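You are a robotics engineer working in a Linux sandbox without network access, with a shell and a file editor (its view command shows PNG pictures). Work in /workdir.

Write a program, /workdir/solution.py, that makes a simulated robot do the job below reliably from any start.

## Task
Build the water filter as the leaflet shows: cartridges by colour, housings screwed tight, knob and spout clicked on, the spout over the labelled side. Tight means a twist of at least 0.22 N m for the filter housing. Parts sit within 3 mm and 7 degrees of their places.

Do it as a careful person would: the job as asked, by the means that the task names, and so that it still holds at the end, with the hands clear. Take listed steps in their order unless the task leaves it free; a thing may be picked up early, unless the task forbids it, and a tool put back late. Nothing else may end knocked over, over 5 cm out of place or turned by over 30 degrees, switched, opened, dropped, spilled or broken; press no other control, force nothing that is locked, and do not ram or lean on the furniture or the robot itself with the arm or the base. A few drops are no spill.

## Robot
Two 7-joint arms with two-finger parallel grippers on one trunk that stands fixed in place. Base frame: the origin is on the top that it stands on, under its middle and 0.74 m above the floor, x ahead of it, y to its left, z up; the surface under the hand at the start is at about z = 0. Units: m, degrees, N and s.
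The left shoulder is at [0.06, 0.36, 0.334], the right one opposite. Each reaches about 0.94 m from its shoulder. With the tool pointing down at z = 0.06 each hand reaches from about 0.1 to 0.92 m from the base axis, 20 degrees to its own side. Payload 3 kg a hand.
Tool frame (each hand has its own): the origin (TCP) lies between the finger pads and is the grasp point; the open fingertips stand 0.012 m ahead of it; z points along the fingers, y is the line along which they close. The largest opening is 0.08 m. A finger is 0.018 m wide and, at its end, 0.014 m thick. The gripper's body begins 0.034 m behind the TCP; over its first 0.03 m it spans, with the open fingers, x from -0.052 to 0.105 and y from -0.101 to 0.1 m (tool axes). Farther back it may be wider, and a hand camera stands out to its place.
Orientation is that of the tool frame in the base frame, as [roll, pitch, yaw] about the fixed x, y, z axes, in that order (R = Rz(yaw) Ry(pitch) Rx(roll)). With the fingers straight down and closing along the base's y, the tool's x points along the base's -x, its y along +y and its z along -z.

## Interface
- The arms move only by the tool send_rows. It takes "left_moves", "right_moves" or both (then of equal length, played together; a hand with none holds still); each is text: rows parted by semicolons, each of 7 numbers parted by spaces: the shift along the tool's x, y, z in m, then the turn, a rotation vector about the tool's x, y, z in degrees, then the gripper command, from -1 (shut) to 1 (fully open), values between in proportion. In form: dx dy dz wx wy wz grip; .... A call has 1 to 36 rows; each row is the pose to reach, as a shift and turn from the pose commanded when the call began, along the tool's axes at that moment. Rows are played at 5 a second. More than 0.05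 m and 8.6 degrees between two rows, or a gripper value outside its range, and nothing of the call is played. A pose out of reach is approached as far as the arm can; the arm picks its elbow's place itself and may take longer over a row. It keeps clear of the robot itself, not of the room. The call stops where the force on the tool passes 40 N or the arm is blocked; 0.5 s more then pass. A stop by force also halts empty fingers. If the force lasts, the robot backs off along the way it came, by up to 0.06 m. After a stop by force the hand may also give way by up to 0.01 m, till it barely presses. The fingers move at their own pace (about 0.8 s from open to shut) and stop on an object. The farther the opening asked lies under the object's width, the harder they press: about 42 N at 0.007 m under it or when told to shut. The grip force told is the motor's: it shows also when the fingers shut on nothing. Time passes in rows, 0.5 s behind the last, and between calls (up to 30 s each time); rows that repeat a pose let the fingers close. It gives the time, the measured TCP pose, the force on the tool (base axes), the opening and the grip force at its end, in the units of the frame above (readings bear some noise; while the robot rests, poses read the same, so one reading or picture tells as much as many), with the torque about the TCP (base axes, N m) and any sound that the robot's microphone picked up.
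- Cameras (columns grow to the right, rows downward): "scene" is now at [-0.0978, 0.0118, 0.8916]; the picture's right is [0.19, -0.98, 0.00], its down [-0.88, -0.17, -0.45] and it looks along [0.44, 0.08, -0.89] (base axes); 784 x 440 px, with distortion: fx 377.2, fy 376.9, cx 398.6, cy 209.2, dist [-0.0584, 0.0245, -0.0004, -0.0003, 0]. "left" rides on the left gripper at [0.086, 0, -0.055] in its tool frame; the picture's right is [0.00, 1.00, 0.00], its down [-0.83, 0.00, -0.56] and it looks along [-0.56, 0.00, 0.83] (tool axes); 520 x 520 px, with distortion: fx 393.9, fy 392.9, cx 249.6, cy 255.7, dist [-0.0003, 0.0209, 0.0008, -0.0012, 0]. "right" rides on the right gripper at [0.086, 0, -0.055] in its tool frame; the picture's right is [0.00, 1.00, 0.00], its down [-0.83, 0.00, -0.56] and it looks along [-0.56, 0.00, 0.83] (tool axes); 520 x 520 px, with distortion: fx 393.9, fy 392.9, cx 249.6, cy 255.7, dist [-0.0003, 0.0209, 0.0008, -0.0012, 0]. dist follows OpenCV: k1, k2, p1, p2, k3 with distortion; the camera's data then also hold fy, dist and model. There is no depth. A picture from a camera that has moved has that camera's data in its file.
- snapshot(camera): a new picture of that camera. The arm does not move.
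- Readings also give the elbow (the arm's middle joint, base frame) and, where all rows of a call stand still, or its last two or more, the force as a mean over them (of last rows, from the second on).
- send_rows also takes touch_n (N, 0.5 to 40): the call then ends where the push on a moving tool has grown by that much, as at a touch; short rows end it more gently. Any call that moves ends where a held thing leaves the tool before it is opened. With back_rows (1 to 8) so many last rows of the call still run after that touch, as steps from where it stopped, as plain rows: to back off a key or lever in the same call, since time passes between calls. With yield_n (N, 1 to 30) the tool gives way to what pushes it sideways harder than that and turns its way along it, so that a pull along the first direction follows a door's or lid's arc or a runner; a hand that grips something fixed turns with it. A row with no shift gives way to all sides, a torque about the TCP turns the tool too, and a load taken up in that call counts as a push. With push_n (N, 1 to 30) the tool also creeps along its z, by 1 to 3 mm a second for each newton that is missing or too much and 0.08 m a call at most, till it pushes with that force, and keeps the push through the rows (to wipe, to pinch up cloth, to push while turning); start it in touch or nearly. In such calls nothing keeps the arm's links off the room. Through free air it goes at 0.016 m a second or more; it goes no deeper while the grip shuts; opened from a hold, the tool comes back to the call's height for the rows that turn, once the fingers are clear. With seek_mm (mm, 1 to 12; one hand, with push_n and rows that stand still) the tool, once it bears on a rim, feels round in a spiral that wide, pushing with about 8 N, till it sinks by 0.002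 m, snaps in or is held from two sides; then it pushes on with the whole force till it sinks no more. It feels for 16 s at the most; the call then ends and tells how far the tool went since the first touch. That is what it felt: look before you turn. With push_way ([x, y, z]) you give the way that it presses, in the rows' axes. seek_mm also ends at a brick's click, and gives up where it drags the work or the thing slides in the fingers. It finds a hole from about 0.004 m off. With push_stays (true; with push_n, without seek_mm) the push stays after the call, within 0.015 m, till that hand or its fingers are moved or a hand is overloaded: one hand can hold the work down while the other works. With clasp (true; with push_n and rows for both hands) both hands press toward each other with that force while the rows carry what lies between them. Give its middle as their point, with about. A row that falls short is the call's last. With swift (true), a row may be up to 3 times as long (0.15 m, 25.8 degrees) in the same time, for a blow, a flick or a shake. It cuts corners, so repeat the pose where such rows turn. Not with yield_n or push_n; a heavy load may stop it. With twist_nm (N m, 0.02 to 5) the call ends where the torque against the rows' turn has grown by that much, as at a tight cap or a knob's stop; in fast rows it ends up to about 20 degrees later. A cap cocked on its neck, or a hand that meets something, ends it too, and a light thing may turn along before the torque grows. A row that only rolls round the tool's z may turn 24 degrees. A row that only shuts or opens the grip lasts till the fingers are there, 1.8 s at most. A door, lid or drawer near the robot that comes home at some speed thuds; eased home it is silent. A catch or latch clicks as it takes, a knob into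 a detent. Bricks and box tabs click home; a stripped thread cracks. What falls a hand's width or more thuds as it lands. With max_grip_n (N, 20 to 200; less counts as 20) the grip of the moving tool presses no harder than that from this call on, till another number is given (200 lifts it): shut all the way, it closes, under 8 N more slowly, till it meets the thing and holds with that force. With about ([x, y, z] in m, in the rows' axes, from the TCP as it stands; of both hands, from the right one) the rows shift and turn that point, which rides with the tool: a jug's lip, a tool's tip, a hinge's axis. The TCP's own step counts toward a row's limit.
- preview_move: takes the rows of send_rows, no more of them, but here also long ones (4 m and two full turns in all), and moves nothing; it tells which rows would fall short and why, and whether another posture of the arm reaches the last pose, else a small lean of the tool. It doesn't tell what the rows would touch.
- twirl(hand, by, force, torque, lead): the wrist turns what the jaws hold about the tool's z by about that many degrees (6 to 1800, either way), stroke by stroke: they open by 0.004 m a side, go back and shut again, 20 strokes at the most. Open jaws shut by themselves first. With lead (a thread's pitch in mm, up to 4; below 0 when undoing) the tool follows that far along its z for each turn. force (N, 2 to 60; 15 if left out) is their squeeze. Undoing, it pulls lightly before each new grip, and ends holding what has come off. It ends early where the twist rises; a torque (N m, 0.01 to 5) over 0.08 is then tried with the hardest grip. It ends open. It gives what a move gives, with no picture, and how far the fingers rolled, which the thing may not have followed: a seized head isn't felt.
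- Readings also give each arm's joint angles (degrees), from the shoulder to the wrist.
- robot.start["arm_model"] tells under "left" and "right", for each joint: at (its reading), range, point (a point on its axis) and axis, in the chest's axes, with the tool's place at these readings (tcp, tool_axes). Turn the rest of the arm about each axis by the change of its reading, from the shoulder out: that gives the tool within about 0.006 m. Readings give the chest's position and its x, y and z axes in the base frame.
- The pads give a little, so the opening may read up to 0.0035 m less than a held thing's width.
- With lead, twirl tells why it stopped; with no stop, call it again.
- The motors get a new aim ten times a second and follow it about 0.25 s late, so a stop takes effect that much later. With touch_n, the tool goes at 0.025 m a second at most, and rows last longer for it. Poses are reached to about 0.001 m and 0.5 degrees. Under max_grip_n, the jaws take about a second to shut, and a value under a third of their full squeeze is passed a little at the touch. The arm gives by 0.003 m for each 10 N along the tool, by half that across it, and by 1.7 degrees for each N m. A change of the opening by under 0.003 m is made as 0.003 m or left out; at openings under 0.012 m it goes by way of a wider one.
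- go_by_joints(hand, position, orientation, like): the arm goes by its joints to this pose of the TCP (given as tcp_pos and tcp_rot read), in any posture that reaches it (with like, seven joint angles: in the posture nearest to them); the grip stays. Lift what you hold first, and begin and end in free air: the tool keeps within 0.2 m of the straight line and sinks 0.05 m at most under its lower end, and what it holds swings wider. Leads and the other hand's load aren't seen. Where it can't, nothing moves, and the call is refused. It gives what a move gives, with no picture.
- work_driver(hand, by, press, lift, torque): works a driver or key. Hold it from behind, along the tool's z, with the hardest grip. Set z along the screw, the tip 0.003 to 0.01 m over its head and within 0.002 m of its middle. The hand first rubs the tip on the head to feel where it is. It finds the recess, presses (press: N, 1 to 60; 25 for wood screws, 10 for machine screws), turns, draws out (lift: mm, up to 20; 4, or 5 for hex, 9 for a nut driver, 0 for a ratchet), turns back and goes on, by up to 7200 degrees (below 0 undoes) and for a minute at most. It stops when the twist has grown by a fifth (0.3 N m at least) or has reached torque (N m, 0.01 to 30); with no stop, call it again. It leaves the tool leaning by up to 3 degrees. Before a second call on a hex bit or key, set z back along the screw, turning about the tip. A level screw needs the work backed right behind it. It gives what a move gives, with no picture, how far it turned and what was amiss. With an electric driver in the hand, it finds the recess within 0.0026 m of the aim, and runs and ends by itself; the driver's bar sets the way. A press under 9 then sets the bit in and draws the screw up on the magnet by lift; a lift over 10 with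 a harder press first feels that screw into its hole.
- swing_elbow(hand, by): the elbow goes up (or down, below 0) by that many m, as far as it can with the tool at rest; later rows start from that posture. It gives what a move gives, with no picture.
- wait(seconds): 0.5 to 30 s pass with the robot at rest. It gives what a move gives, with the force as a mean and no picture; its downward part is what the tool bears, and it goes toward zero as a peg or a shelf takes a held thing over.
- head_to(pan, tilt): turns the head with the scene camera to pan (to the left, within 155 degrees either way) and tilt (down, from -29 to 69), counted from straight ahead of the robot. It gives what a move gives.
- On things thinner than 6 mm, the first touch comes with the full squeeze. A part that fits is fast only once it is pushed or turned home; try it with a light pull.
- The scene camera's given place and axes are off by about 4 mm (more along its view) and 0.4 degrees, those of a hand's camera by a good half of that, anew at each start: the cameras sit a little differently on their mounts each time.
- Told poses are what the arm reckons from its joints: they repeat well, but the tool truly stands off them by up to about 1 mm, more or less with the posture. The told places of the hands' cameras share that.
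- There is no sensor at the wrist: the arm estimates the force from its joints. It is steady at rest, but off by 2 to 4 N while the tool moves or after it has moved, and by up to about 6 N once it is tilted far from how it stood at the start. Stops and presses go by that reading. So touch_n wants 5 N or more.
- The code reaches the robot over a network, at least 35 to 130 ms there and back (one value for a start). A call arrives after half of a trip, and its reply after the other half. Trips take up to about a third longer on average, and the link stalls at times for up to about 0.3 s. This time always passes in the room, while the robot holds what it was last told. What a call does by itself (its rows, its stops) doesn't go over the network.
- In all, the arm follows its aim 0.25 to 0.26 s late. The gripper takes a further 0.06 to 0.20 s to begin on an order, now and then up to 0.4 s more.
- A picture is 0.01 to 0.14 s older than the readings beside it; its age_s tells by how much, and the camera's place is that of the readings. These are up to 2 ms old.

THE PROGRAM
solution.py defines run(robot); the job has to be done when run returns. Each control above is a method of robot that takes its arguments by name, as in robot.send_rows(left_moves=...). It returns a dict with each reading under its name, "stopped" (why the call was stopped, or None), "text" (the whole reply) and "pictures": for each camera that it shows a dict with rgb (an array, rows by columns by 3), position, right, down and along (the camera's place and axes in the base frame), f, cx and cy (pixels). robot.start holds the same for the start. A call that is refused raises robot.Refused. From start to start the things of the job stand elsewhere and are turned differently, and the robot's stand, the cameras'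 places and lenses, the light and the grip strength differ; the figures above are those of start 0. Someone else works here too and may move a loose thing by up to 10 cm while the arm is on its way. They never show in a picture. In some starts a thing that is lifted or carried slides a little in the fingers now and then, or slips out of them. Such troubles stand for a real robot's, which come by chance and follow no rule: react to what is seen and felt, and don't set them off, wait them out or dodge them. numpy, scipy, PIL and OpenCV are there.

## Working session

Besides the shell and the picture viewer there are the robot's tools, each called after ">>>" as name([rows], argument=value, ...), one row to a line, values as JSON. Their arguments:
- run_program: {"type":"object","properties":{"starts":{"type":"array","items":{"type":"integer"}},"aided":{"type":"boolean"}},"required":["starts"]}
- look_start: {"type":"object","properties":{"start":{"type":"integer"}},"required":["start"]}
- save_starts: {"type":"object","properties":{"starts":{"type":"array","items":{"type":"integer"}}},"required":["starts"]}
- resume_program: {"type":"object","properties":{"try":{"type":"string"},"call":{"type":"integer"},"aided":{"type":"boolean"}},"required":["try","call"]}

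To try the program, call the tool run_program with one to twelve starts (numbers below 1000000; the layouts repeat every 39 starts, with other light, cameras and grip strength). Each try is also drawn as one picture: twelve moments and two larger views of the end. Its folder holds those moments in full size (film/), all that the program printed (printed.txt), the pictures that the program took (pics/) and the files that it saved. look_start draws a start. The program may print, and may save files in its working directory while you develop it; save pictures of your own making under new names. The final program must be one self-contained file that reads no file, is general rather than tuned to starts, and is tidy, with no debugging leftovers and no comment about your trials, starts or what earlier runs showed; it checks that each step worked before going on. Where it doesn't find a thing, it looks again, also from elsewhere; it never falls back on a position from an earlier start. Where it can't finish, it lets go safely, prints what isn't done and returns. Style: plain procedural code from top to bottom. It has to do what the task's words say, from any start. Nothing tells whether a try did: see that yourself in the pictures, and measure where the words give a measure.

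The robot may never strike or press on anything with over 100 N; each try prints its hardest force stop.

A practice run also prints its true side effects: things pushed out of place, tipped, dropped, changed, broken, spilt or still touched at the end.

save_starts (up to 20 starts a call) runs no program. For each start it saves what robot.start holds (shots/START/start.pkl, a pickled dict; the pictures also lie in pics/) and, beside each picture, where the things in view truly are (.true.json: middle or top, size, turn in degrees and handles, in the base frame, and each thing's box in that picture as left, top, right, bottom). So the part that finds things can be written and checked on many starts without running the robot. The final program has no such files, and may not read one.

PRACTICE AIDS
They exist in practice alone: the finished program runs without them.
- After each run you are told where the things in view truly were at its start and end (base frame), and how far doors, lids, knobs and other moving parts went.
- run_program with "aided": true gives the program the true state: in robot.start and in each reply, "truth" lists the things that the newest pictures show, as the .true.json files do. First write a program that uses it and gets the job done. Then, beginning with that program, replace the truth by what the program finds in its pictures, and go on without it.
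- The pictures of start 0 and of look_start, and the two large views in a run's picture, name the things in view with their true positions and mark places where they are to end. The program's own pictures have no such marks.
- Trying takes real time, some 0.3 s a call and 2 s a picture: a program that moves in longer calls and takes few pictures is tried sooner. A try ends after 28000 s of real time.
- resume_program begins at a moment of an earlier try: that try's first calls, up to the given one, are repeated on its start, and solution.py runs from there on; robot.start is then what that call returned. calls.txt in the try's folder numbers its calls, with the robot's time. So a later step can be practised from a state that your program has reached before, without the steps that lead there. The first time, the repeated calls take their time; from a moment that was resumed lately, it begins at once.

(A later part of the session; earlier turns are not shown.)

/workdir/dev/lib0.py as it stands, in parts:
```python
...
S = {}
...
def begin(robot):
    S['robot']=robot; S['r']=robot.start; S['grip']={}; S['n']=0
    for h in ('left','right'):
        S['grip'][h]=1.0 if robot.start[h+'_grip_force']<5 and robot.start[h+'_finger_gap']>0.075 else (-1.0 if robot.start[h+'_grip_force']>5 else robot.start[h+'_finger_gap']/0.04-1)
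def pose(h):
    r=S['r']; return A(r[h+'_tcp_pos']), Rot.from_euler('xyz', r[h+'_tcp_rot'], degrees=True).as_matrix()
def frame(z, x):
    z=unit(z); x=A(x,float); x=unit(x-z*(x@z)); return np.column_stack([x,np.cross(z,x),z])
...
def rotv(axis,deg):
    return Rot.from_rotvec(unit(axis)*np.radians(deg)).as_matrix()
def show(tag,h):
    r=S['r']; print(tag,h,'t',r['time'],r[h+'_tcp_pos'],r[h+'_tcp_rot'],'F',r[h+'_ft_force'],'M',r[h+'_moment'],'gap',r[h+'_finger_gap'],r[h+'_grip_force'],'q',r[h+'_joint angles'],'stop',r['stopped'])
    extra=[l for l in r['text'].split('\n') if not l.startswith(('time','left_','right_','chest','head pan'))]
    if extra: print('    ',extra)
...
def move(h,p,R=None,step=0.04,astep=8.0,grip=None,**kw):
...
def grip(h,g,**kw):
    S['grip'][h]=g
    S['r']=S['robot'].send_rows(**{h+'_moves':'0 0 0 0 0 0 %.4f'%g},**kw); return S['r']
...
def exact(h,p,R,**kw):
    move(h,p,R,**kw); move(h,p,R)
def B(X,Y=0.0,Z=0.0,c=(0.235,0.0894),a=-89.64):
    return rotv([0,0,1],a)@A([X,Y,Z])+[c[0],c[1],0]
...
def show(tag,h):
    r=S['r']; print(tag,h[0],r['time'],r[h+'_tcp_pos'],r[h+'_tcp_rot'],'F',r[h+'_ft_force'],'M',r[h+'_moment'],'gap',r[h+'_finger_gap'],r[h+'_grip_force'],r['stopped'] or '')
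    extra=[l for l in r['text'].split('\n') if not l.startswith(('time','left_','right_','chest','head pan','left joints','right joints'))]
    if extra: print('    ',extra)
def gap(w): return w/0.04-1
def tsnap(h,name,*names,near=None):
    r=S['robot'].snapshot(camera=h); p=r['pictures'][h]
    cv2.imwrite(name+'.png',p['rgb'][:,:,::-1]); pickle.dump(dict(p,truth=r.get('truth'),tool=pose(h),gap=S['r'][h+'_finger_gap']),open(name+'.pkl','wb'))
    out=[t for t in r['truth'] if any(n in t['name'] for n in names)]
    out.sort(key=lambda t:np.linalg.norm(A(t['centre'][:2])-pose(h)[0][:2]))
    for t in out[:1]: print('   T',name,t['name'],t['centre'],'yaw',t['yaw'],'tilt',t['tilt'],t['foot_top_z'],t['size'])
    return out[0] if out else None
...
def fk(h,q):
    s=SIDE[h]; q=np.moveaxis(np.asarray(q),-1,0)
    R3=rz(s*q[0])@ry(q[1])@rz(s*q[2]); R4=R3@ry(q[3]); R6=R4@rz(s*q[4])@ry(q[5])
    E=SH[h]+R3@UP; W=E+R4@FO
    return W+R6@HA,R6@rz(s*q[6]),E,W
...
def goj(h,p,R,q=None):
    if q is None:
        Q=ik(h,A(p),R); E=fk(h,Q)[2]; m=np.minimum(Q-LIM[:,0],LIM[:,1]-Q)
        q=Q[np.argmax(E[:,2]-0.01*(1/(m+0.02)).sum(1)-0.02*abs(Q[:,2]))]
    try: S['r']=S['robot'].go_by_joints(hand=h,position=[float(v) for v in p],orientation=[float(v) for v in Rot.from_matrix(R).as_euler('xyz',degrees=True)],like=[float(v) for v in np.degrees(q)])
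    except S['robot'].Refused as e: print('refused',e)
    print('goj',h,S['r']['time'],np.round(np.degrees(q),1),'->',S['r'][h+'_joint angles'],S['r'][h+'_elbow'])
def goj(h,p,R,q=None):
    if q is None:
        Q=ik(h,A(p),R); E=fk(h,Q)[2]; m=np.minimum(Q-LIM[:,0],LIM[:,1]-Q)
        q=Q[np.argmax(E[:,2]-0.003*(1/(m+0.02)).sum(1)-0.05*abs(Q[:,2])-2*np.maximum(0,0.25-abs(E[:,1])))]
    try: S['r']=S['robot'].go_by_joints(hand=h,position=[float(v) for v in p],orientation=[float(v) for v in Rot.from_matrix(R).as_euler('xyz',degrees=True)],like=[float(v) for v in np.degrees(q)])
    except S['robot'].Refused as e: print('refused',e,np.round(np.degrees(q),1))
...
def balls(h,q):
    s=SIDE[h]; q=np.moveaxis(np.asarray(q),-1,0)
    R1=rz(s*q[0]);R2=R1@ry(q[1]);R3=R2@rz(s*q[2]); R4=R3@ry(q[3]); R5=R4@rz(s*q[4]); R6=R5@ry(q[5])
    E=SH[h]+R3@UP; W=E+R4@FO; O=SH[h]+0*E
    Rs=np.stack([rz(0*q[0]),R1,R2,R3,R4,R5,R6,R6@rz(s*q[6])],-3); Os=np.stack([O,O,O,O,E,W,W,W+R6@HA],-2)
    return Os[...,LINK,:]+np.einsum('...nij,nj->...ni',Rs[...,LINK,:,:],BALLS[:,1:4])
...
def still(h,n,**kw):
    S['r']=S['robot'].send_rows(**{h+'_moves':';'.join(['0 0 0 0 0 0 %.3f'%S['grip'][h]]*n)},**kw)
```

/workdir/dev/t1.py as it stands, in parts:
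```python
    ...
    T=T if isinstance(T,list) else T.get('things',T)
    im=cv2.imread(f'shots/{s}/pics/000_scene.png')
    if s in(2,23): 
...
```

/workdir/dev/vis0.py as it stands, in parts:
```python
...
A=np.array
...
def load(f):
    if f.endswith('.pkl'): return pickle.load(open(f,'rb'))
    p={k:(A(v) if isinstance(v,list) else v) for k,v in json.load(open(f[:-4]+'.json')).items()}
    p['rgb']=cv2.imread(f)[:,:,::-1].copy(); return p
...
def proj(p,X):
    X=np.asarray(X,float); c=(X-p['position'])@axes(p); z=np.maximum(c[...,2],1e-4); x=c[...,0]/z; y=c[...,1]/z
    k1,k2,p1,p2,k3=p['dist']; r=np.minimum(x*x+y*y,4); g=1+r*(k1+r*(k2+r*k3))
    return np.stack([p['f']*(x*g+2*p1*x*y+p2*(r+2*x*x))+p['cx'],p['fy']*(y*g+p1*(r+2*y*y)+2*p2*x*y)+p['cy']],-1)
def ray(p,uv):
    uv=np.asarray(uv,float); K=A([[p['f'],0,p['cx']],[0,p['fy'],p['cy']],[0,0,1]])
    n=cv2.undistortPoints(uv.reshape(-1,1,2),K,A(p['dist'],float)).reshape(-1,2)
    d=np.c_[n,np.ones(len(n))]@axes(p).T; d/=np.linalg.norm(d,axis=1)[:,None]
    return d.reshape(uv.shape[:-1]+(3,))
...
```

>>> resume_program(try="014_start23", call=34, aided=true)

```text
start 23: the program ran to its end; ended at 151 s after 33 calls; force stops 1, the hardest at 40 N; side effects: none; picture: runs/015_start23/film.png
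truly, at the start (base frame, m): filter base middle [0.299, 0.036, 0.032], turned 104.0 degrees; sealing ring middle [0.486, 0.248, 0.023], turned -99.0 degrees; sediment cartridge middle [0.346, 0.349, 0.056], turned -134.0 degrees; sealing ring middle [0.472, 0.162, 0.023], turned -99.0 degrees; carbon cartridge middle [0.436, 0.435, 0.056], turned 59.0 degrees; sealing ring middle [0.458, 0.077, 0.023], turned -99.0 degrees; mineral cartridge middle [0.281, 0.307, 0.056], turned -177.0 degrees; filter housing middle [0.151, -0.169, 0.028], turned -93.0 degrees; filter housing middle [0.348, -0.331, 0.028], turned 57.0 degrees; filter housing middle [0.349, -0.202, 0.065], turned -111.0 degrees; valve knob middle [0.618, 0.3, 0.01], turned 115.0 degrees; filter spout middle [0.453, -0.022, 0.095], turned -9.0 degrees; filter leaflet middle [0.665, 0.039, 0.133], turned -92.0 degrees; ribbed parts board middle [0.469, 0.14, 0.016], turned -99.0 degrees
truly, at the end (base frame, m): filter base middle [0.298, 0.035, 0.032], turned 104.0 degrees; sealing ring middle [0.486, 0.248, 0.023], turned -99.0 degrees; sediment cartridge middle [0.346, 0.349, 0.056], turned -134.0 degrees; sealing ring middle [0.331, -0.095, 0.039], turned -4.0 degrees; carbon cartridge middle [0.436, 0.435, 0.056], turned 59.0 degrees; sealing ring middle [0.458, 0.077, 0.023], turned -99.0 degrees; mineral cartridge middle [0.281, 0.307, 0.056], turned -177.0 degrees; filter housing middle [0.151, -0.169, 0.028], turned -93.0 degrees; filter housing middle [0.348, -0.331, 0.028], turned 57.0 degrees; filter housing middle [0.331, -0.096, 0.107], turned -124.0 degrees; valve knob middle [0.618, 0.3, 0.01], turned 115.0 degrees; filter spout middle [0.453, -0.022, 0.095], turned -9.0 degrees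; ribbed parts board middle [0.469, 0.14, 0.016], turned -99.0 degrees; filter leaflet middle [0.665, 0.039, 0.133], turned -92.0 degrees
[24.1, -10.5, 21.8, 159.7, 5.9, 30.4, 40.9]
open r 126.8 [0.3316, -0.0956, 0.1615] [-179.3, 0.6, 179.6] F [-0.6, -1.2, 1.1] M [0.16, -0.1, 0.04] gap 0.0796 0.1
grip r 129.8 [0.3316, -0.0956, 0.1615] [-179.3, 0.6, 179.6] F [-0.8, -0.9, 1.2] M [0.22, -0.04, 0.1] gap 0.0554 37.7
0 [-179.3, 0.6, 178.4] 42.0 [0.31, -0.05, 0.13] [-2.0, -0.9, 0.8] [(104.0, [0.299, 0.035, 0.032]), (-113.0, [0.332, -0.096, 0.107])] []
1 [-179.3, 0.6, 177.0] 43.4 [0.05, -0.05, 0.16] [-1.6, 0.6, 1.5] [(104.0, [0.299, 0.035, 0.032]), (-115.0, [0.332, -0.096, 0.107])] []
2 [-179.3, 0.7, 175.5] 44.9 [-0.27, -0.02, 0.14] [-2.5, -0.8, 3.3] [(104.0, [0.299, 0.035, 0.032]), (-116.0, [0.332, -0.096, 0.107])] []
3 [-179.3, 0.7, 174.4] 46.0 [-0.08, -0.31, 0.35] [-1.9, 0.3, 0.5] [(104.0, [0.299, 0.035, 0.032]), (-117.0, [0.332, -0.096, 0.107])] []
4 [-179.3, 0.6, 172.9] 47.3 [0.05, -0.25, 0.46] [-1.0, 0.4, 0.8] [(104.0, [0.299, 0.035, 0.032]), (-119.0, [0.332, -0.096, 0.107])] []
5 [-179.4, 0.8, 171.6] 48.7 [-0.07, -0.32, 0.66] [-1.1, 0.3, 0.1] [(104.0, [0.299, 0.035, 0.032]), (-120.0, [0.332, -0.096, 0.107])] []
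6 [-179.4, 0.7, 170.3] 49.8 [0.56, 0.1, 0.99] [-0.1, -1.2, -0.4] [(104.0, [0.299, 0.035, 0.032]), (-121.0, [0.332, -0.096, 0.107])] []
7 [-179.5, 0.9, 169.1] 51.0 [-0.89, -0.01, 0.64] [0.0, 0.3, 0.9] [(104.0, [0.299, 0.035, 0.032]), (-122.0, [0.332, -0.096, 0.107])] []
8 [-179.6, 0.7, 168.0] 51.9 [-0.87, -0.07, 0.91] [-2.5, -0.6, 3.3] [(104.0, [0.299, 0.035, 0.032]), (-123.0, [0.331, -0.096, 0.107])] []
9 [-179.6, 0.5, 166.8] 52.7 [0.46, 0.0, 1.38] [-2.8, -2.6, 1.5] [(104.0, [0.299, 0.035, 0.032]), (-123.0, [0.331, -0.096, 0.107])] []
10 [-179.7, 0.6, 165.4] 54.0 [0.47, -0.19, 1.37] [-3.3, -3.5, 0.1] [(104.0, [0.299, 0.035, 0.032]), (-124.0, [0.331, -0.096, 0.107])] []
11 [-179.9, 0.9, 163.6] 56.0 [0.36, -0.02, 1.29] [0.9, -4.6, -0.8] [(104.0, [0.299, 0.035, 0.032]), (-124.0, [0.331, -0.096, 0.107])] []
12 [-179.9, 0.8, 161.9] 57.5 [0.16, -0.14, 1.08] [-0.1, -7.6, 0.7] [(104.0, [0.298, 0.035, 0.032]), (-124.0, [0.331, -0.096, 0.107])] []
13 [-179.9, 0.8, 160.0] 59.2 [0.07, -0.09, 0.97] [1.0, -5.7, -0.9] [(104.0, [0.298, 0.035, 0.032]), (-124.0, [0.331, -0.096, 0.107])] []
open r 151.1 [0.332, -0.0964, 0.1614] [-179.9, 0.8, 159.7] F [-1.1, 0.0, -1.2] M [-0.13, -0.19, 0.07] gap 0.072 0.0
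```

View /workdir/view/a.png

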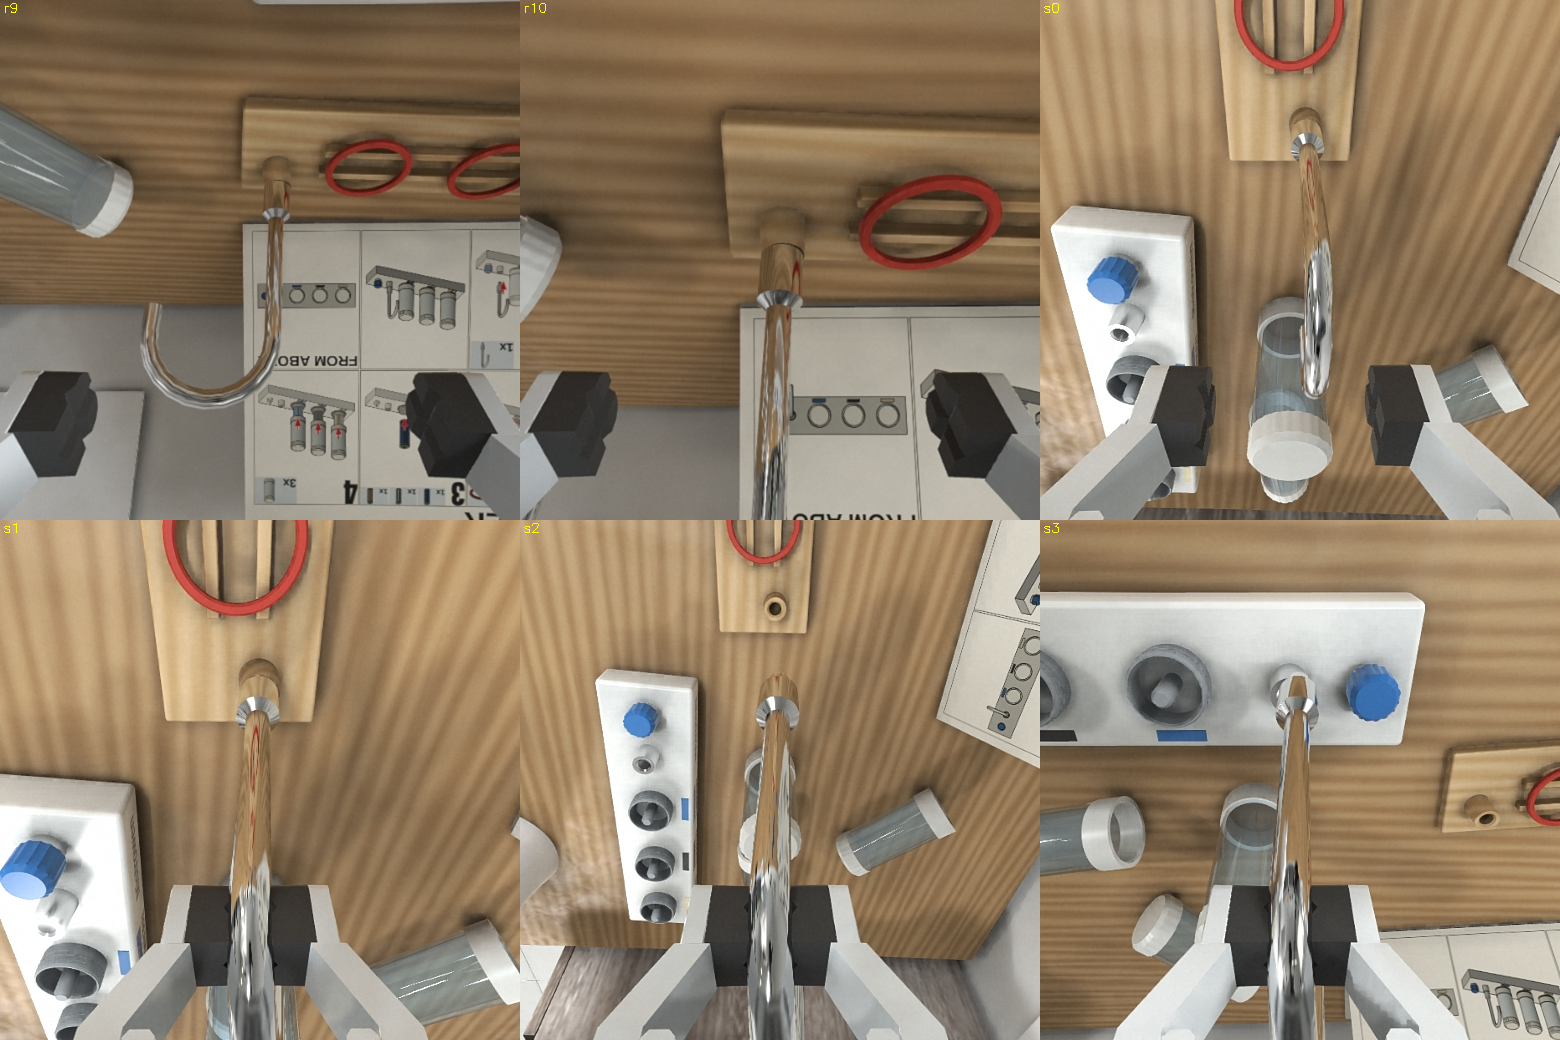

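```bash
cd /workdir; cat > dev/e11.py <<'E'
def T(robot):
    T=robot.snapshot(camera='scene')['truth']+robot.snapshot(camera='right')['truth']
    print('   ',set((t['yaw'],t['tilt'],tuple(t['centre'])) for t in T if 'base' in t['name'] or ('housing' in t['name'] and t['centre'][2]>0.1)), S['r']['right_joint angles'])
def roll(robot,deg,g,step=24,lead=0.0,**kw):
    n=int(np.ceil(abs(deg)/step))
    S['r']=robot.send_rows(right_moves=';'.join('0 0 %.5f 0 0 %.3f %.3f'%(lead*deg*i/n/360,deg*i/n,g) for i in range(1,n+1)),**kw)
def run(robot):
    begin(robot); h='right'
    for i in range(4):
        grip(h,gap(0.066)); show('open',h)
        roll(robot,-190-S['r']['right_joint angles'][6],gap(0.066)); show('back',h); T(robot)
        grip(h,-1,max_grip_n=25); show('grip',h)
        try: roll(robot,290,-1,lead=0.003,twist_nm=0.5)
        except robot.Refused as e:
            print(e); roll(robot,290,-1,lead=0.003,twist_nm=0.5,swift=True)
        show('turn',h); T(robot)
    still(h,3); show('rest',h)
    grip(h,gap(0.066)); show('open',h); T(robot)
E
cat dev/lib0.py dev/e11.py > solution.py
cat > dev/t2.py <<'E'
import sys; sys.path.insert(0,'dev')
from vis0 import *
p=load('runs/005_start0/r9.pkl'); q=load('runs/005_start0/r10.pkl')
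print(p['position'],q['position'],[ (t['centre'],t['yaw'],t['size']) for t in p['truth'] if 'spout' in t['name']])
a=cv2.resize(p['rgb'][130:430,120:330,::-1],None,fx=3.5,fy=3.5,interpolation=cv2.INTER_CUBIC)
b=cv2.resize(q['rgb'][180:480,160:370,::-1],None,fx=3.5,fy=3.5,interpolation=cv2.INTER_CUBIC)
cv2.imwrite('view/a.png',np.hstack([a,b]))
E
python3 dev/t2.py
```

```text
[ 0.1817 -0.0895  0.1975] [ 0.269  -0.0749  0.1358] [([0.405, -0.108, 0.095], -2.0, [0.018, 0.085, 0.163])]
```

>>> resume_program(try="014_start23", call=25, aided=true)

```text
start 23: the program ran to its end; ended at 78 s after 36 calls; force stops 1, the hardest at 40 N; side effects: none; picture: runs/016_start23/film.png
truly, at the start (base frame, m): filter base middle [0.299, 0.036, 0.032], turned 104.0 degrees; sealing ring middle [0.486, 0.248, 0.023], turned -99.0 degrees; sediment cartridge middle [0.346, 0.349, 0.056], turned -134.0 degrees; sealing ring middle [0.472, 0.162, 0.023], turned -99.0 degrees; carbon cartridge middle [0.436, 0.435, 0.056], turned 59.0 degrees; sealing ring middle [0.458, 0.077, 0.023], turned -99.0 degrees; mineral cartridge middle [0.281, 0.307, 0.056], turned -177.0 degrees; filter housing middle [0.151, -0.169, 0.028], turned -93.0 degrees; filter housing middle [0.348, -0.331, 0.028], turned 57.0 degrees; filter housing middle [0.349, -0.202, 0.065], turned -111.0 degrees; valve knob middle [0.618, 0.3, 0.01], turned 115.0 degrees; filter spout middle [0.453, -0.022, 0.095], turned -9.0 degrees; filter leaflet middle [0.665, 0.039, 0.133], turned -92.0 degrees; ribbed parts board middle [0.469, 0.14, 0.016], turned -99.0 degrees
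truly, at the end (base frame, m): filter base middle [0.3, 0.036, 0.032], turned 103.0 degrees; sealing ring middle [0.486, 0.248, 0.023], turned -99.0 degrees; sediment cartridge middle [0.346, 0.349, 0.056], turned -134.0 degrees; sealing ring middle [0.331, -0.095, 0.04], turned -2.0 degrees; carbon cartridge middle [0.436, 0.435, 0.056], turned 59.0 degrees; sealing ring middle [0.458, 0.077, 0.023], turned -99.0 degrees; mineral cartridge middle [0.281, 0.307, 0.056], turned -177.0 degrees; filter housing middle [0.151, -0.169, 0.028], turned -93.0 degrees; filter housing middle [0.348, -0.331, 0.028], turned 57.0 degrees; filter housing middle [0.331, -0.096, 0.107], turned -119.0 degrees; valve knob middle [0.618, 0.3, 0.01], turned 115.0 degrees; filter spout middle [0.453, -0.022, 0.095], turned -9.0 degrees; ribbed parts board middle [0.469, 0.14, 0.016], turned -99.0 degrees; filter leaflet middle [0.665, 0.039, 0.133], turned -92.0 degrees
0.15] gap 0.0663 0.1
back r 51.5 [0.3313, -0.0954, 0.1653] [-179.9, -0.3, 51.8] F [0.3, -2.8, 0.2] M [0.21, -0.11, -0.01] gap 0.0663 0.0
    {(-41.0, 0, (0.332, -0.096, 0.114)), (104.0, 0, (0.299, 0.035, 0.032))} [71.1, -11.9, -29.0, 159.7, -11.0, 30.9, -179.8]
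grip r 53.0 [0.3315, -0.0956, 0.1652] [180.0, -0.3, 51.5] F [-0.2, -2.6, 0.9] M [0.18, -0.12, 0.02] gap 0.0556 22.4
turn r 56.2 [0.3317, -0.0958, 0.1627] [-179.9, 0.0, 121.1] F [0.0, -4.1, 0.6] M [-0.15, -0.05, 0.0] gap 0.0556 22.8
    {(29.0, 0, (0.332, -0.096, 0.111)), (104.0, 0, (0.299, 0.035, 0.032))} [35.6, -10.1, 9.2, 159.7, 3.2, 30.4, 100.8]
open r 57.4 [0.3317, -0.0957, 0.1627] [-179.9, -0.1, 121.6] F [0.0, -1.9, 0.9] M [0.08, -0.03, 0.02] gap 0.0655 0.1
back r 60.6 [0.3313, -0.0952, 0.1633] [180.0, -0.4, 52.2] F [-1.3, -2.6, -0.5] M [0.15, -0.15, -0.01] gap 0.0655 0.0
    {(29.0, 0, (0.332, -0.096, 0.111)), (104.0, 0, (0.299, 0.035, 0.032))} [71.5, -11.6, -29.4, 159.8, -11.1, 30.5, -180.1]
grip r 62.3 [0.3318, -0.0955, 0.1632] [-180.0, -0.3, 51.7] F [-2.2, -2.4, -0.2] M [0.08, -0.25, 0.02] gap 0.0556 22.1
turn r 65.5 [0.3315, -0.0954, 0.1608] [180.0, 0.1, 121.8] F [0.5, 1.3, -1.5] M [-0.43, -0.01, -0.11] gap 0.0556 22.7
    {(99.0, 0, (0.332, -0.096, 0.109)), (104.0, 0, (0.299, 0.035, 0.032))} [36.6, -9.8, 8.3, 159.7, 2.6, 30.0, 100.7]
open r 67.1 [0.3315, -0.0955, 0.1607] [180.0, 0.0, 121.9] F [0.4, 0.1, -1.5] M [-0.17, -0.06, -0.06] gap 0.0655 0.0
back r 70.3 [0.3321, -0.0953, 0.1603] [180.0, -0.3, 52.6] F [-0.1, -2.1, 0.6] M [0.1, -0.03, -0.07] gap 0.0655 0.0
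    {(99.0, 0, (0.332, -0.096, 0.109)), (104.0, 0, (0.299, 0.035, 0.032))} [68.6, -10.6, -26.2, 159.7, -9.2, 29.8, -181.9]
grip r 72.0 [0.3318, -0.0954, 0.1602] [-180.0, -0.2, 52.1] F [-0.6, -2.6, 0.9] M [0.16, -0.1, -0.01] gap 0.0556 22.9
turn r 74.9 [0.3317, -0.0956, 0.1588] [-180.0, 0.0, -175.6] F [-1.0, -0.7, 2.9] M [0.14, -0.03, -0.36] gap 0.0546 19.6
     ['stopped in row 12 (right hand): the torque grew by the amount asked; the commanded pose is now the measured one']
    {(103.0, 0, (0.3, 0.036, 0.032)), (-119.0, 0, (0.331, -0.096, 0.107))} [41.6, -9.4, 2.8, 159.9, 0.9, 29.5, 39.1]
rest r 76.3 [0.3317, -0.0956, 0.1588] [-180.0, 0.0, -174.9] F [-0.8, -1.5, 2.4] M [0.69, 0.03, 0.0] gap 0.0546 22.9
open r 77.3 [0.3315, -0.0954, 0.1587] [-179.8, 0.0, -174.8] F [0.1, 0.1, 1.7] M [-0.09, -0.04, 0.02] gap 0.0658 0.1
    {(103.0, 0, (0.3, 0.036, 0.032)), (-119.0, 0, (0.331, -0.096, 0.107))} [41.6, -9.3, 2.9, 159.8, 0.6, 29.7, 38.8]
```

View /workdir/view/a.png

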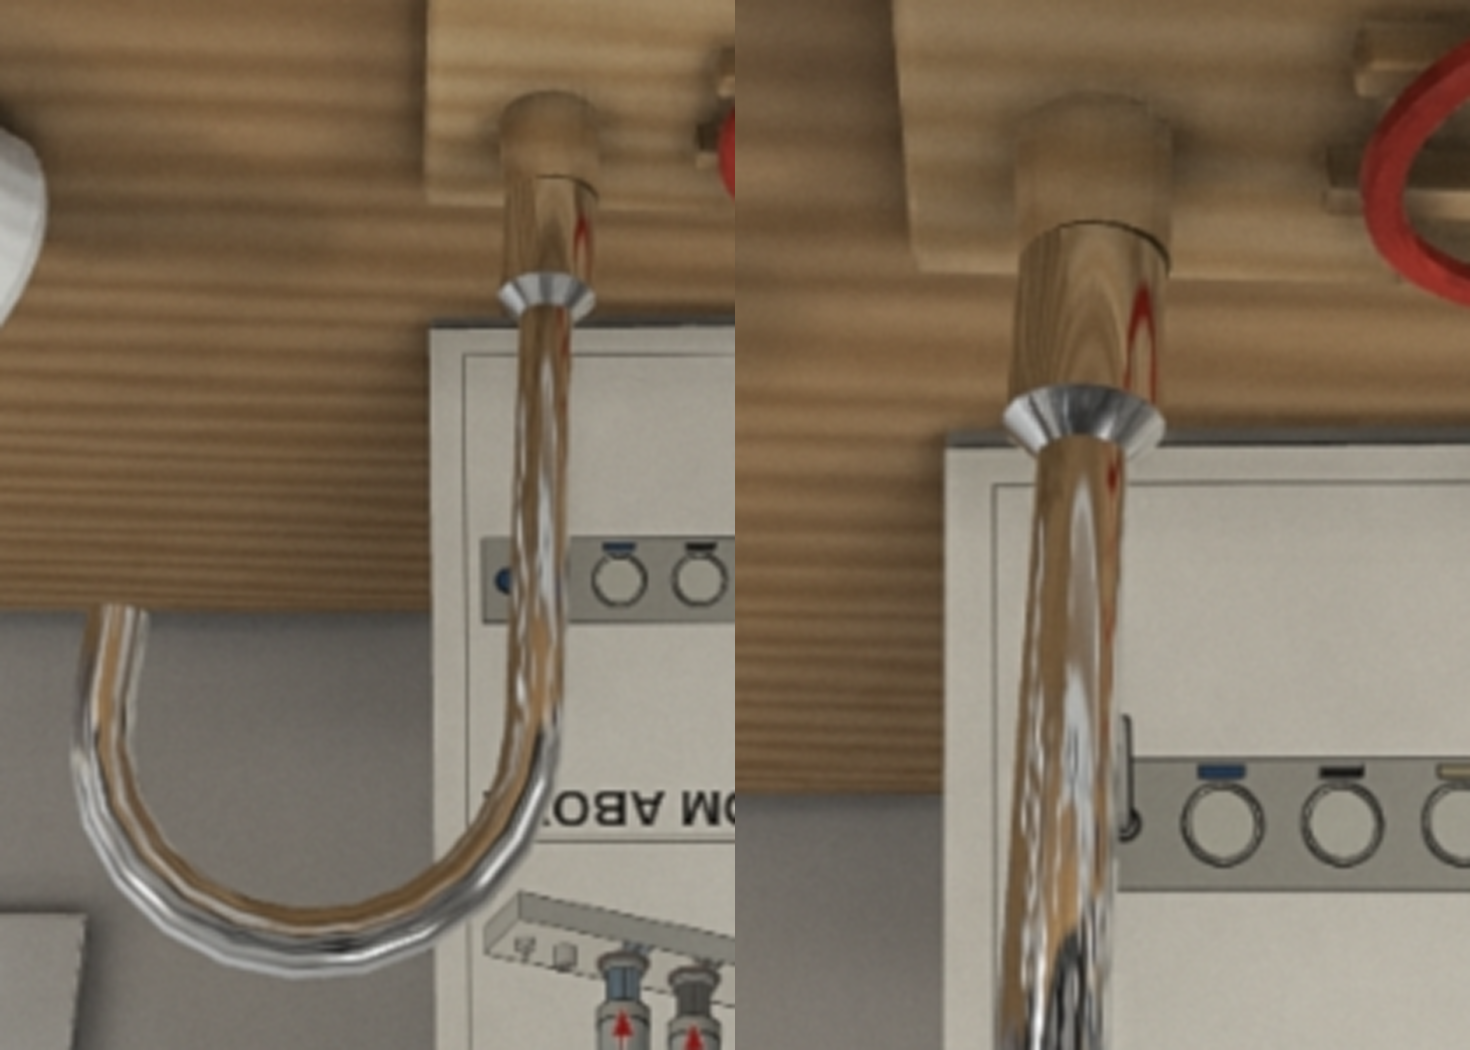

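```bash
cd /workdir; cat > dev/t3.py <<'E'
import sys; sys.path.insert(0,'dev')
from vis0 import *
p=load('runs/005_start0/r9.pkl'); q=load('runs/005_start0/r10.pkl')
d=A([np.cos(np.radians(-92)),np.sin(np.radians(-92)),0]); n=A([-d[1],d[0],0]); o=A([0.4063,-0.070,0.012])
def pl(p,uv):
    r=ray(p,uv); X=p['position']+r*((o-p['position'])@n/(r@n)); return np.round([(X-o)@d,X[2]-0.012],4)
f=lambda u,v:(120+(u+.5)/3.5-.5,130+(v+.5)/3.5-.5)
for nm,uv in dict(foot=(549,130),col0=(551,200),cl=(499,297),cr=(595,297),tl=(519,330),tr=(571,330),l=(508,690),r=(564,690),top=(318,977),top2=(318,907),e=(70,750),e2=(128,740),end1=(90,608),end2=(148,612)).items(): print(nm,pl(p,f(*uv)))
f=lambda u,v:(160+(u-735+.5)/3.5-.5,180+(v+.5)/3.5-.5)
for nm,uv in dict(fl=(1017,140),fr=(1172,140),c0l=(1018,272),c0r=(1170,272),cl=(1003,420),cr=(1165,428),tl=(1037,460),tr=(1124,464)).items(): print(nm,pl(q,f(*uv)))
rows=[]
for s in range(39):
    T=json.load(open(f'shots/{s}/pics/000_scene.true.json')); T=T if isinstance(T,list) else T['things']
    b=[t for t in T if 'board' in t['name']]; sp=[t for t in T if 'spout' in t['name']]
    if not b or not sp: print('miss',s); continue
    b=b[0]; a=np.radians(b['yaw']); M=A([[np.cos(a),np.sin(a)],[-np.sin(a),np.cos(a)]]); L=lambda t:M@(A(t['centre'][:2])-b['centre'][:2])
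    r=sorted([tuple(L(t)) for t in T if 'ring' in t['name']])
    if len(r)==3: rows.append([*np.ravel(r),*L(sp[0]),sp[0]['yaw']-b['yaw'],sp[0]['tilt'],*b['size']])
rows=A(rows); print(len(rows),rows.mean(0),rows.std(0),rows.min(0),rows.max(0),sep='\n')
E
python3 dev/t3.py
```

```text
foot [-0.      0.0019]
col0 [0.0002 0.0195]
cl [0.0109 0.0427]
cr [-0.0076  0.0423]
tl [0.0072 0.05  ]
tr [-0.0027  0.0498]
l [0.0106 0.1201]
r [0.0012 0.12  ]
top [0.0402 0.1649]
top2 [0.0406 0.1548]
e [0.0816 0.1307]
e2 [0.0725 0.129 ]
end1 [0.0812 0.1065]
end2 [0.0714 0.1071]
fl [ 0.0102 -0.0001]
fr [-0.0106 -0.0006]
c0l [0.0098 0.0219]
c0r [-0.0091  0.0215]
cl [0.0112 0.0431]
cr [-0.0073  0.0439]
tl [0.0073 0.0482]
tr [-0.0025  0.0486]
39
[-0.11   -0.0002 -0.023  -0.0001  0.064  -0.0001  0.162   0.0099 90.      3.      0.3     0.08    0.032 ]
[0.0004 0.0006 0.0003 0.0004 0.0003 0.0005 0.0004 0.0008 0.     0.     0.     0.     0.    ]
[-0.1107 -0.0014 -0.0235 -0.0009  0.0631 -0.0011  0.1611  0.0083 90.      3.      0.3     0.08    0.032 ]
[-0.109   0.001  -0.022   0.0008  0.0645  0.0008  0.1628  0.0114 90.      3.      0.3     0.08    0.032 ]
```

```bash
cd /workdir; cat > dev/t4.py <<'E'
import sys; sys.path.insert(0,'dev')
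from vis0 import *
ims=[]
X,Y=np.meshgrid(np.arange(0.95,-0.15,-0.005),np.arange(0.9,-0.9,-0.005),indexing='ij')
for s in range(0,39,2):
    p=load(f'shots/{s}/pics/000_scene.png'); uv=proj(p,np.stack([X,Y,0*X],-1)).astype(np.float32)
    im=cv2.remap(p['rgb'][:,:,::-1],uv[...,0],uv[...,1],cv2.INTER_LINEAR).copy()
    for x in (0.6,0.7,0.8): cv2.line(im,(0,int((0.95-x)/0.005)),(12,int((0.95-x)/0.005)),(0,255,0))
    for y in (0.6,0,-0.6): cv2.line(im,(int((0.9-y)/0.005),0),(int((0.9-y)/0.005),12),(0,255,0))
    cv2.putText(im,str(s),(330,210),0,0.6,(0,255,255),1); ims.append(im)
cv2.imwrite('view/a.png',np.vstack([np.hstack(ims[i:i+4]) for i in range(0,20,4)]))
E
python3 dev/t4.py
```

```text
(no output)
```

View /workdir/view/a.png

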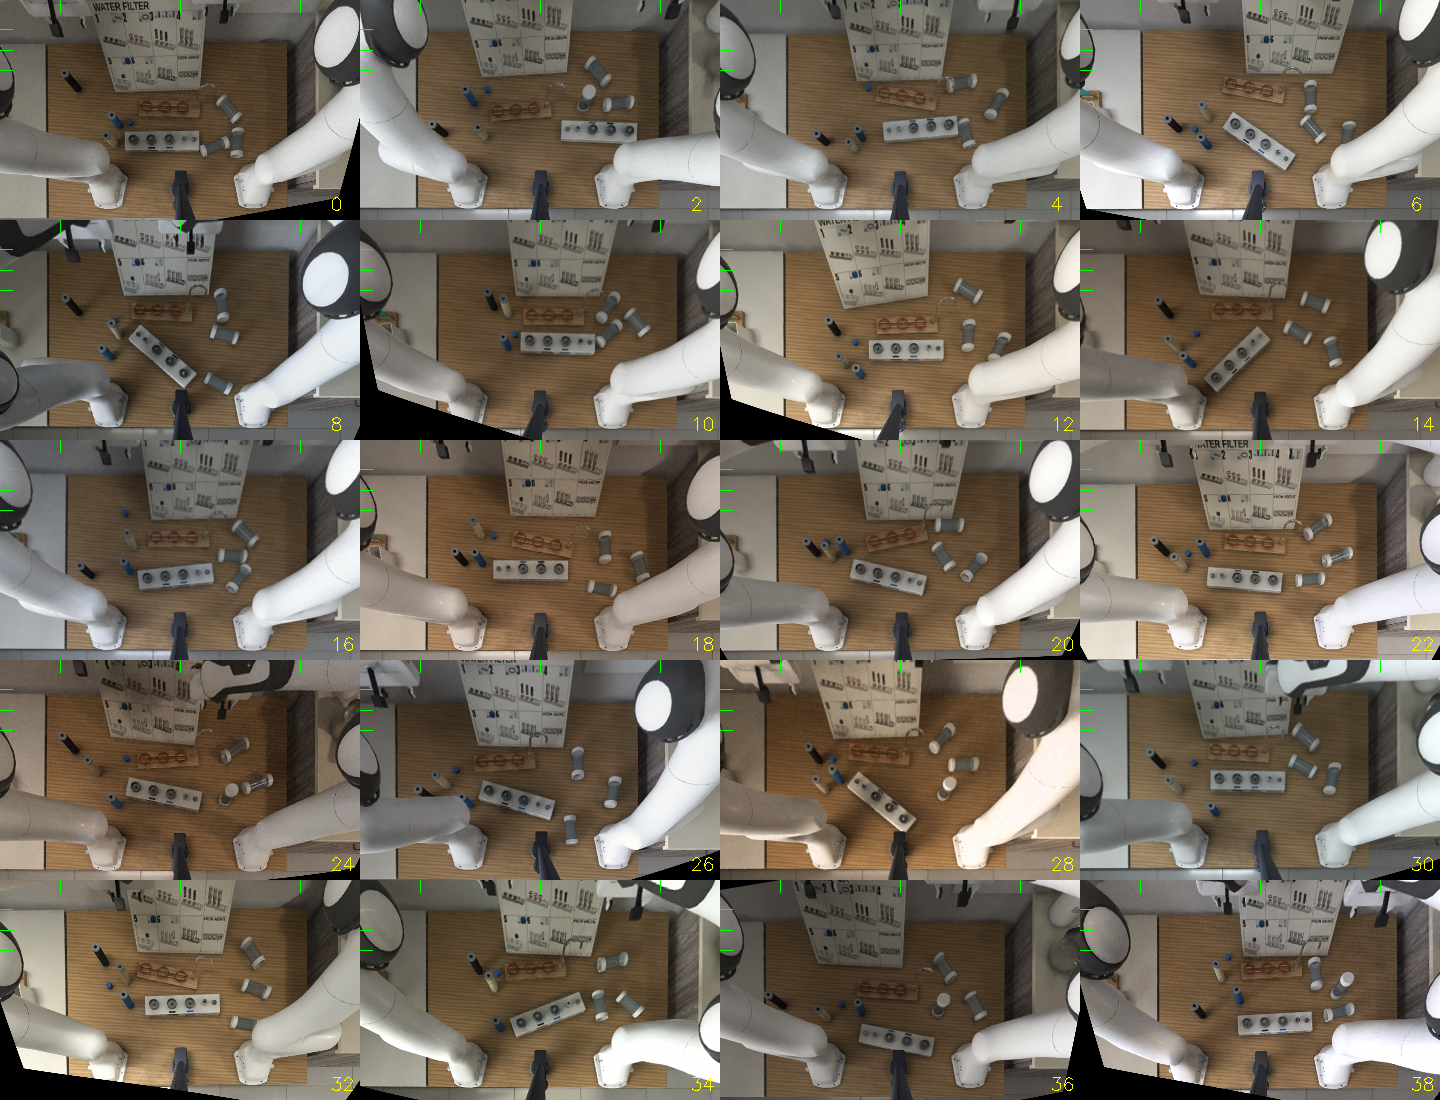

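```bash
cd /workdir; cat > dev/t5.py <<'E'
import sys; sys.path.insert(0,'dev')
from lib0 import *
P=[];J=[]
for s in range(39):
    r=pickle.load(open(f'shots/{s}/start.pkl','rb'))
    P.append([*r['left_tcp_pos'],*r['right_tcp_pos'],*r['left_tcp_rot'],*r['right_tcp_rot'],*r['head pan, tilt']]); J.append([*r['left_joint angles'],*r['right_joint angles']])
P=A(P);J=A(J); print(P.min(0),P.max(0),J.min(0),J.max(0),sep='\n'); print(np.linalg.norm(P[:,:3]-P[:,3:6],axis=1).min())
for q in ([25,-22,-45,90,0,100,-30],[-35,-15,0,85,0,95,-45],[-50,-20,0,85,0,95,-45],[-40,-30,0,95,0,95,-45],[-25,-35,0,85,0,85,-45]):
    p,R,E,W=fk('left',np.radians(q)); b=balls('left',np.radians(q)); print(q,p,R[:,2],E,W,b[9:].min(0),b.max(0))
    p,R,E,W=fk('right',np.radians(q)); print('   ',p,R[:,2],E,W)
E
python3 dev/t5.py; cat runs/014_start23/printed.txt | head -3
```

```text
[   0.423     0.101     0.2574    0.4631   -0.3623    0.2512 -180.       -0.1    -180.     -180.       -0.1    -180.      -18.2      59.8   ]
[  0.6774   0.4706   0.3589   0.6944   0.0259   0.3601 180.       0.2    180.     180.       0.2    180.      22.      67.5   ]
[-15.2 -34.4  -1.9  98.7  -2.1  48.4 -14.7  -0.3 -23.  -33.1  87.4  -3.9  49.   -0.2]
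[ 20.9  21.5   7.8 153.4   2.7  66.7  27.8  70.2  27.3  20.7 146.8   4.   69.5  39.1]
0.33701510351911534
[25, -22, -45, 90, 0, 100, -30] [0.461  0.5765 0.6373] [ 0.1793 -0.2191 -0.9591] [0.0264 0.44   0.6488] [0.3413 0.5928 0.8271] [-0.0181  0.3896  0.5473] [0.479  0.6727 0.8694]
    [ 0.461  -0.5765  0.6373] [ 0.1793  0.2191 -0.9591] [ 0.0264 -0.44    0.6488] [ 0.3413 -0.5928  0.8271]
[-35, -15, 0, 85, 0, 95, -45] [0.4443 0.6291 0.6923] [ 0.212   0.1485 -0.9659] [0.0583 0.3588 0.6606] [0.3308 0.5496 0.8694] [0.0112 0.3137 0.5562] [0.4605 0.6949 0.926 ]
    [ 0.4443 -0.6291  0.6923] [ 0.212  -0.1485 -0.9659] [ 0.0583 -0.3588  0.6606] [ 0.3308 -0.5496  0.8694]
[-50, -20, 0, 85, 0, 95, -45] [0.3403 0.6941 0.7318] [ 0.2198  0.262  -0.9397] [0.0404 0.3366 0.6592] [0.2417 0.5765 0.8962] [-0.0018  0.2997  0.5501] [0.3562 0.7525 0.9592]
    [ 0.3403 -0.6941  0.7318] [ 0.2198 -0.262  -0.9397] [ 0.0404 -0.3366  0.6592] [ 0.2417 -0.5765  0.8962]
[-40, -30, 0, 95, 0, 95, -45] [0.3512 0.6043 0.7216] [ 0.262   0.2198 -0.9397] [-0.0063  0.3044  0.6489] [0.2336 0.5057 0.886 ] [-0.0417  0.2622  0.5332] [0.3644 0.6657 0.949 ]
    [ 0.3512 -0.6043  0.7216] [ 0.262  -0.2198 -0.9397] [-0.0063 -0.3044  0.6489] [ 0.2336 -0.5057  0.886 ]
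[-25, -35, 0, 85, 0, 85, -45] [0.3646 0.502  0.8661] [ 0.6409  0.2988 -0.7071] [-0.043   0.312   0.6402] [0.1755 0.4139 0.9502] [-0.0663  0.2621  0.5224] [0.3643 0.5497 1.0372]
    [ 0.3646 -0.502   0.8661] [ 0.6409 -0.2988 -0.7071] [-0.043  -0.312   0.6402] [ 0.1755 -0.4139  0.9502]
ring r 24.1 [0.3307, -0.0704, 0.0664] [179.9, 0.0, 179.9] F [0.7, 0.9, 0.0] M [-0.17, -0.01, 0.12] gap 0.0049 20.1
     ['stopped in row 2 (right hand): the force on the tool passed its limit at 40 N (the readings are from after the stop); the commanded pose is now the measured one']
   T w sealing ring [0.331, -0.097, 0.048] yaw -3.0 tilt 19 [0.033, 0.064] [0.057, 0.057, 0.005]
```

```bash
cd /workdir; sed -n 19,27p runs/014_start2/calls.txt; cat > dev/e12.py <<'E'
def run(robot):
    begin(robot); h='right'; b=lambda X,Y=0,Z=0: B(X,Y,Z,(0.277,-0.278),88)
    Rs=rotv([0,0,1],-86)@rotv([0,1,0],3); ps=A([0.4054,-0.0233,0.0125]); G=A([0.003,0,0.138]); RG=frame([0,0,-1],[-1,0,0])
    R=Rs@RG; c=ps+Rs@G
    move(h,c+[0,0,0.07],R,grip=gap(0.03)); tsnap(h,'s0','spout'); exact(h,c,R,step=0.02); show('at',h)
    grip(h,-1,max_grip_n=200); show('grip',h); tsnap(h,'s1','spout'); move(h,c+Rs[:,2]*0.03,R,step=0.01); show('up',h); move(h,c+[0,0,0.18],R); t=tsnap(h,'s2','spout')
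    X=0.105; Rs=rotv([0,0,1],-2); R=Rs@RG; c=b(X)+Rs@G; goj(h,c+[0,0,0.19],R); exact(h,c+[0,0,0.068],R); tsnap(h,'s3','spout'); show('over',h)
    move(h,c+[0,0,0.03],R,step=0.003,touch_n=6); show('touch',h); tsnap(h,'s4','spout')
    for f in (10,20,28): still(h,6,push_n=f); show('push',h)
    tsnap(h,'s5','spout')
    p,R=pose(h); move(h,p,rotv([0,0,1],10)@R,astep=2); still(h,3); show('swivel',h); tsnap(h,'s6','spout')
    move(h,p,R,astep=2); still(h,3); show('swivel',h); tsnap(h,'s7','spout')
    move(h,pose(h)[0]+[0,0,0.012],R,step=0.002,touch_n=28); show('pull',h); tsnap(h,'s8','spout')
    grip(h,gap(0.03)); move(h,c+[0,0,0.12],R); tsnap(h,'s9','spout')
E
cat dev/lib0.py dev/e12.py > solution.py
```

```text
19 31.4 s snapshot
20 32.8 s send_rows
21 34.2 s send_rows
22 36.1 s send_rows
23 36.2 s snapshot
24 39.8 s go_by_joints
25 44.5 s go_by_joints
26 45.7 s send_rows
27 45.7 s snapshot
```

>>> resume_program(try="014_start2", call=25, aided=true)

```text
start 2: the program ran to its end; ended at 79 s after 30 calls; force stops 0; side effects: none; picture: runs/017_start2/film.png
truly, at the start (base frame, m): filter base middle [0.277, -0.278, 0.032], turned 88.0 degrees; sealing ring middle [0.379, 0.209, 0.023], turned -86.0 degrees; sediment cartridge middle [0.26, 0.275, 0.056], turned 2.0 degrees; sealing ring middle [0.385, 0.122, 0.023], turned -86.0 degrees; carbon cartridge middle [0.275, 0.476, 0.056], turned 22.0 degrees; sealing ring middle [0.391, 0.036, 0.023], turned -86.0 degrees; mineral cartridge middle [0.427, 0.331, 0.056], turned -6.0 degrees; filter housing middle [0.408, -0.207, 0.065], turned -23.0 degrees; filter housing middle [0.41, -0.371, 0.028], turned -83.0 degrees; filter housing middle [0.562, -0.274, 0.028], turned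 -139.0 degrees; valve knob middle [0.491, 0.264, 0.01], turned -127.0 degrees; filter spout middle [0.408, -0.061, 0.095], turned 4.0 degrees; filter leaflet middle [0.664, 0.087, 0.133], turned -87.0 degrees; ribbed parts board middle [0.387, 0.099, 0.016], turned -86.0 degrees; milk pan middle [0.44, -0.76, 0.189], turned -170.0 degrees; rice canister middle [0.69, -0.74, 0.208], turned -90.0 degrees
truly, at the end (base frame, m): filter base middle [0.277, -0.278, 0.032], turned 88.0 degrees; sealing ring middle [0.194, -0.111, 0.028], turned -35.0 degrees; sediment cartridge middle [0.26, 0.275, 0.056], turned 2.0 degrees; sealing ring middle [0.251, -0.171, 0.076], turned -43.0 degrees; carbon cartridge middle [0.275, 0.476, 0.056], turned 22.0 degrees; sealing ring middle [0.296, -0.208, 0.091], turned 4.0 degrees; mineral cartridge middle [0.427, 0.331, 0.056], turned -6.0 degrees; filter housing middle [0.422, -0.209, 0.065], turned -27.0 degrees; filter housing middle [0.41, -0.371, 0.028], turned -83.0 degrees; filter housing middle [0.562, -0.274, 0.028], turned -139.0 degrees; valve knob middle [0.283, -0.126, 0.055], turned 10.0 degrees; filter spout middle [0.163, -0.121, 0.032], turned 111.0 degrees; ribbed parts board middle [0.234, -0.171, 0.064], turned -12.0 degrees
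   T s0 filter spout [0.408, -0.061, 0.095] yaw 4.0 tilt 3 [0.012, 0.178] [0.018, 0.085, 0.163]
at r 48.0 [0.4061, -0.0335, 0.1504] [-179.8, -2.9, 93.9] F [1.0, 1.5, 1.3] M [0.0, 0.22, -0.1] gap 0.0298 0.0
grip r 49.2 [0.4068, -0.0333, 0.1503] [-179.9, -2.9, 93.9] F [0.4, 1.3, 0.6] M [0.04, 0.11, -0.09] gap 0.0093 37.8
   T s1 filter spout [0.408, -0.061, 0.095] yaw 3.0 tilt 3 [0.012, 0.178] [0.018, 0.085, 0.163]
up r 50.5 [0.4056, -0.0359, 0.1806] [-179.9, -2.5, 93.9] F [0.1, -0.1, -2.8] M [-0.11, -0.04, -0.15] gap 0.0093 38.1
   T s2 filter spout [0.41, -0.078, 0.285] yaw 5.0 tilt 15 [0.195, 0.374] [0.018, 0.085, 0.163]
   T s3 filter spout [0.33, -0.173, 0.165] yaw 90.0 tilt 20 [0.074, 0.256] [0.018, 0.085, 0.163]
over r 60.5 [0.2839, -0.1735, 0.206] [179.6, -0.1, 178.2] F [-2.1, 1.2, 3.4] M [-0.08, 0.01, -0.01] gap 0.0093 37.5
touch r 63.8 [0.2852, -0.1732, 0.1765] [180.0, 1.3, 178.1] F [2.6, 0.6, 2.9] M [-0.05, -0.53, -0.18] gap 0.0093 38.9
     ["stopped in row 13 (right hand): the force on the tool changed by as much as was asked; the commanded pose now lies on the row's line, as far along as the tool got"]
   T s4 filter spout [0.337, -0.173, 0.141] yaw 90.0 tilt 27 [0.049, 0.233] [0.018, 0.085, 0.163]
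push r 65.7 [0.2854, -0.1726, 0.1706] [-179.9, 1.2, 178.1] F [3.9, -0.7, 5.5] M [-0.14, -0.45, -0.2] gap 0.0093 37.7
push r 67.4 [0.2872, -0.171, 0.1624] [179.7, 2.1, 177.9] F [6.8, 0.4, 11.2] M [0.19, -1.06, -0.08] gap 0.0093 37.8
push r 69.2 [0.2863, -0.1717, 0.1448] [179.7, 2.0, 177.9] F [4.2, -0.1, 9.5] M [0.12, -1.0, -0.16] gap 0.0095 37.8
   T s5 filter spout [0.345, -0.171, 0.115] yaw 91.0 tilt 34 [0.024, 0.206] [0.018, 0.085, 0.163]
swivel r 72.0 [0.2858, -0.1726, 0.1435] [-179.8, 1.8, -172.4] F [3.8, -1.6, 6.9] M [-0.06, -0.9, -0.45] gap 0.0095 37.8
   T s6 filter spout [0.346, -0.167, 0.114] yaw 97.0 tilt 34 [0.023, 0.205] [0.018, 0.085, 0.163]
swivel r 74.9 [0.2856, -0.1715, 0.1442] [179.4, 1.3, 178.7] F [2.0, 0.3, 3.8] M [0.09, -0.86, -0.13] gap 0.0093 37.9
   T s7 filter spout [0.346, -0.17, 0.115] yaw 91.0 tilt 35 [0.024, 0.206] [0.018, 0.085, 0.163]
pull r 76.9 [0.2852, -0.1721, 0.1545] [179.7, 1.2, 177.3] F [0.8, -0.6, 0.0] M [0.01, -0.32, -0.28] gap 0.0093 37.6
   T s8 filter spout [0.346, -0.173, 0.125] yaw 90.0 tilt 34 [0.034, 0.216] [0.018, 0.085, 0.163]
   T s9 filter spout [0.163, -0.121, 0.032] yaw 111.0 tilt 108 [-0.014, 0.078] [0.018, 0.085, 0.163]
```

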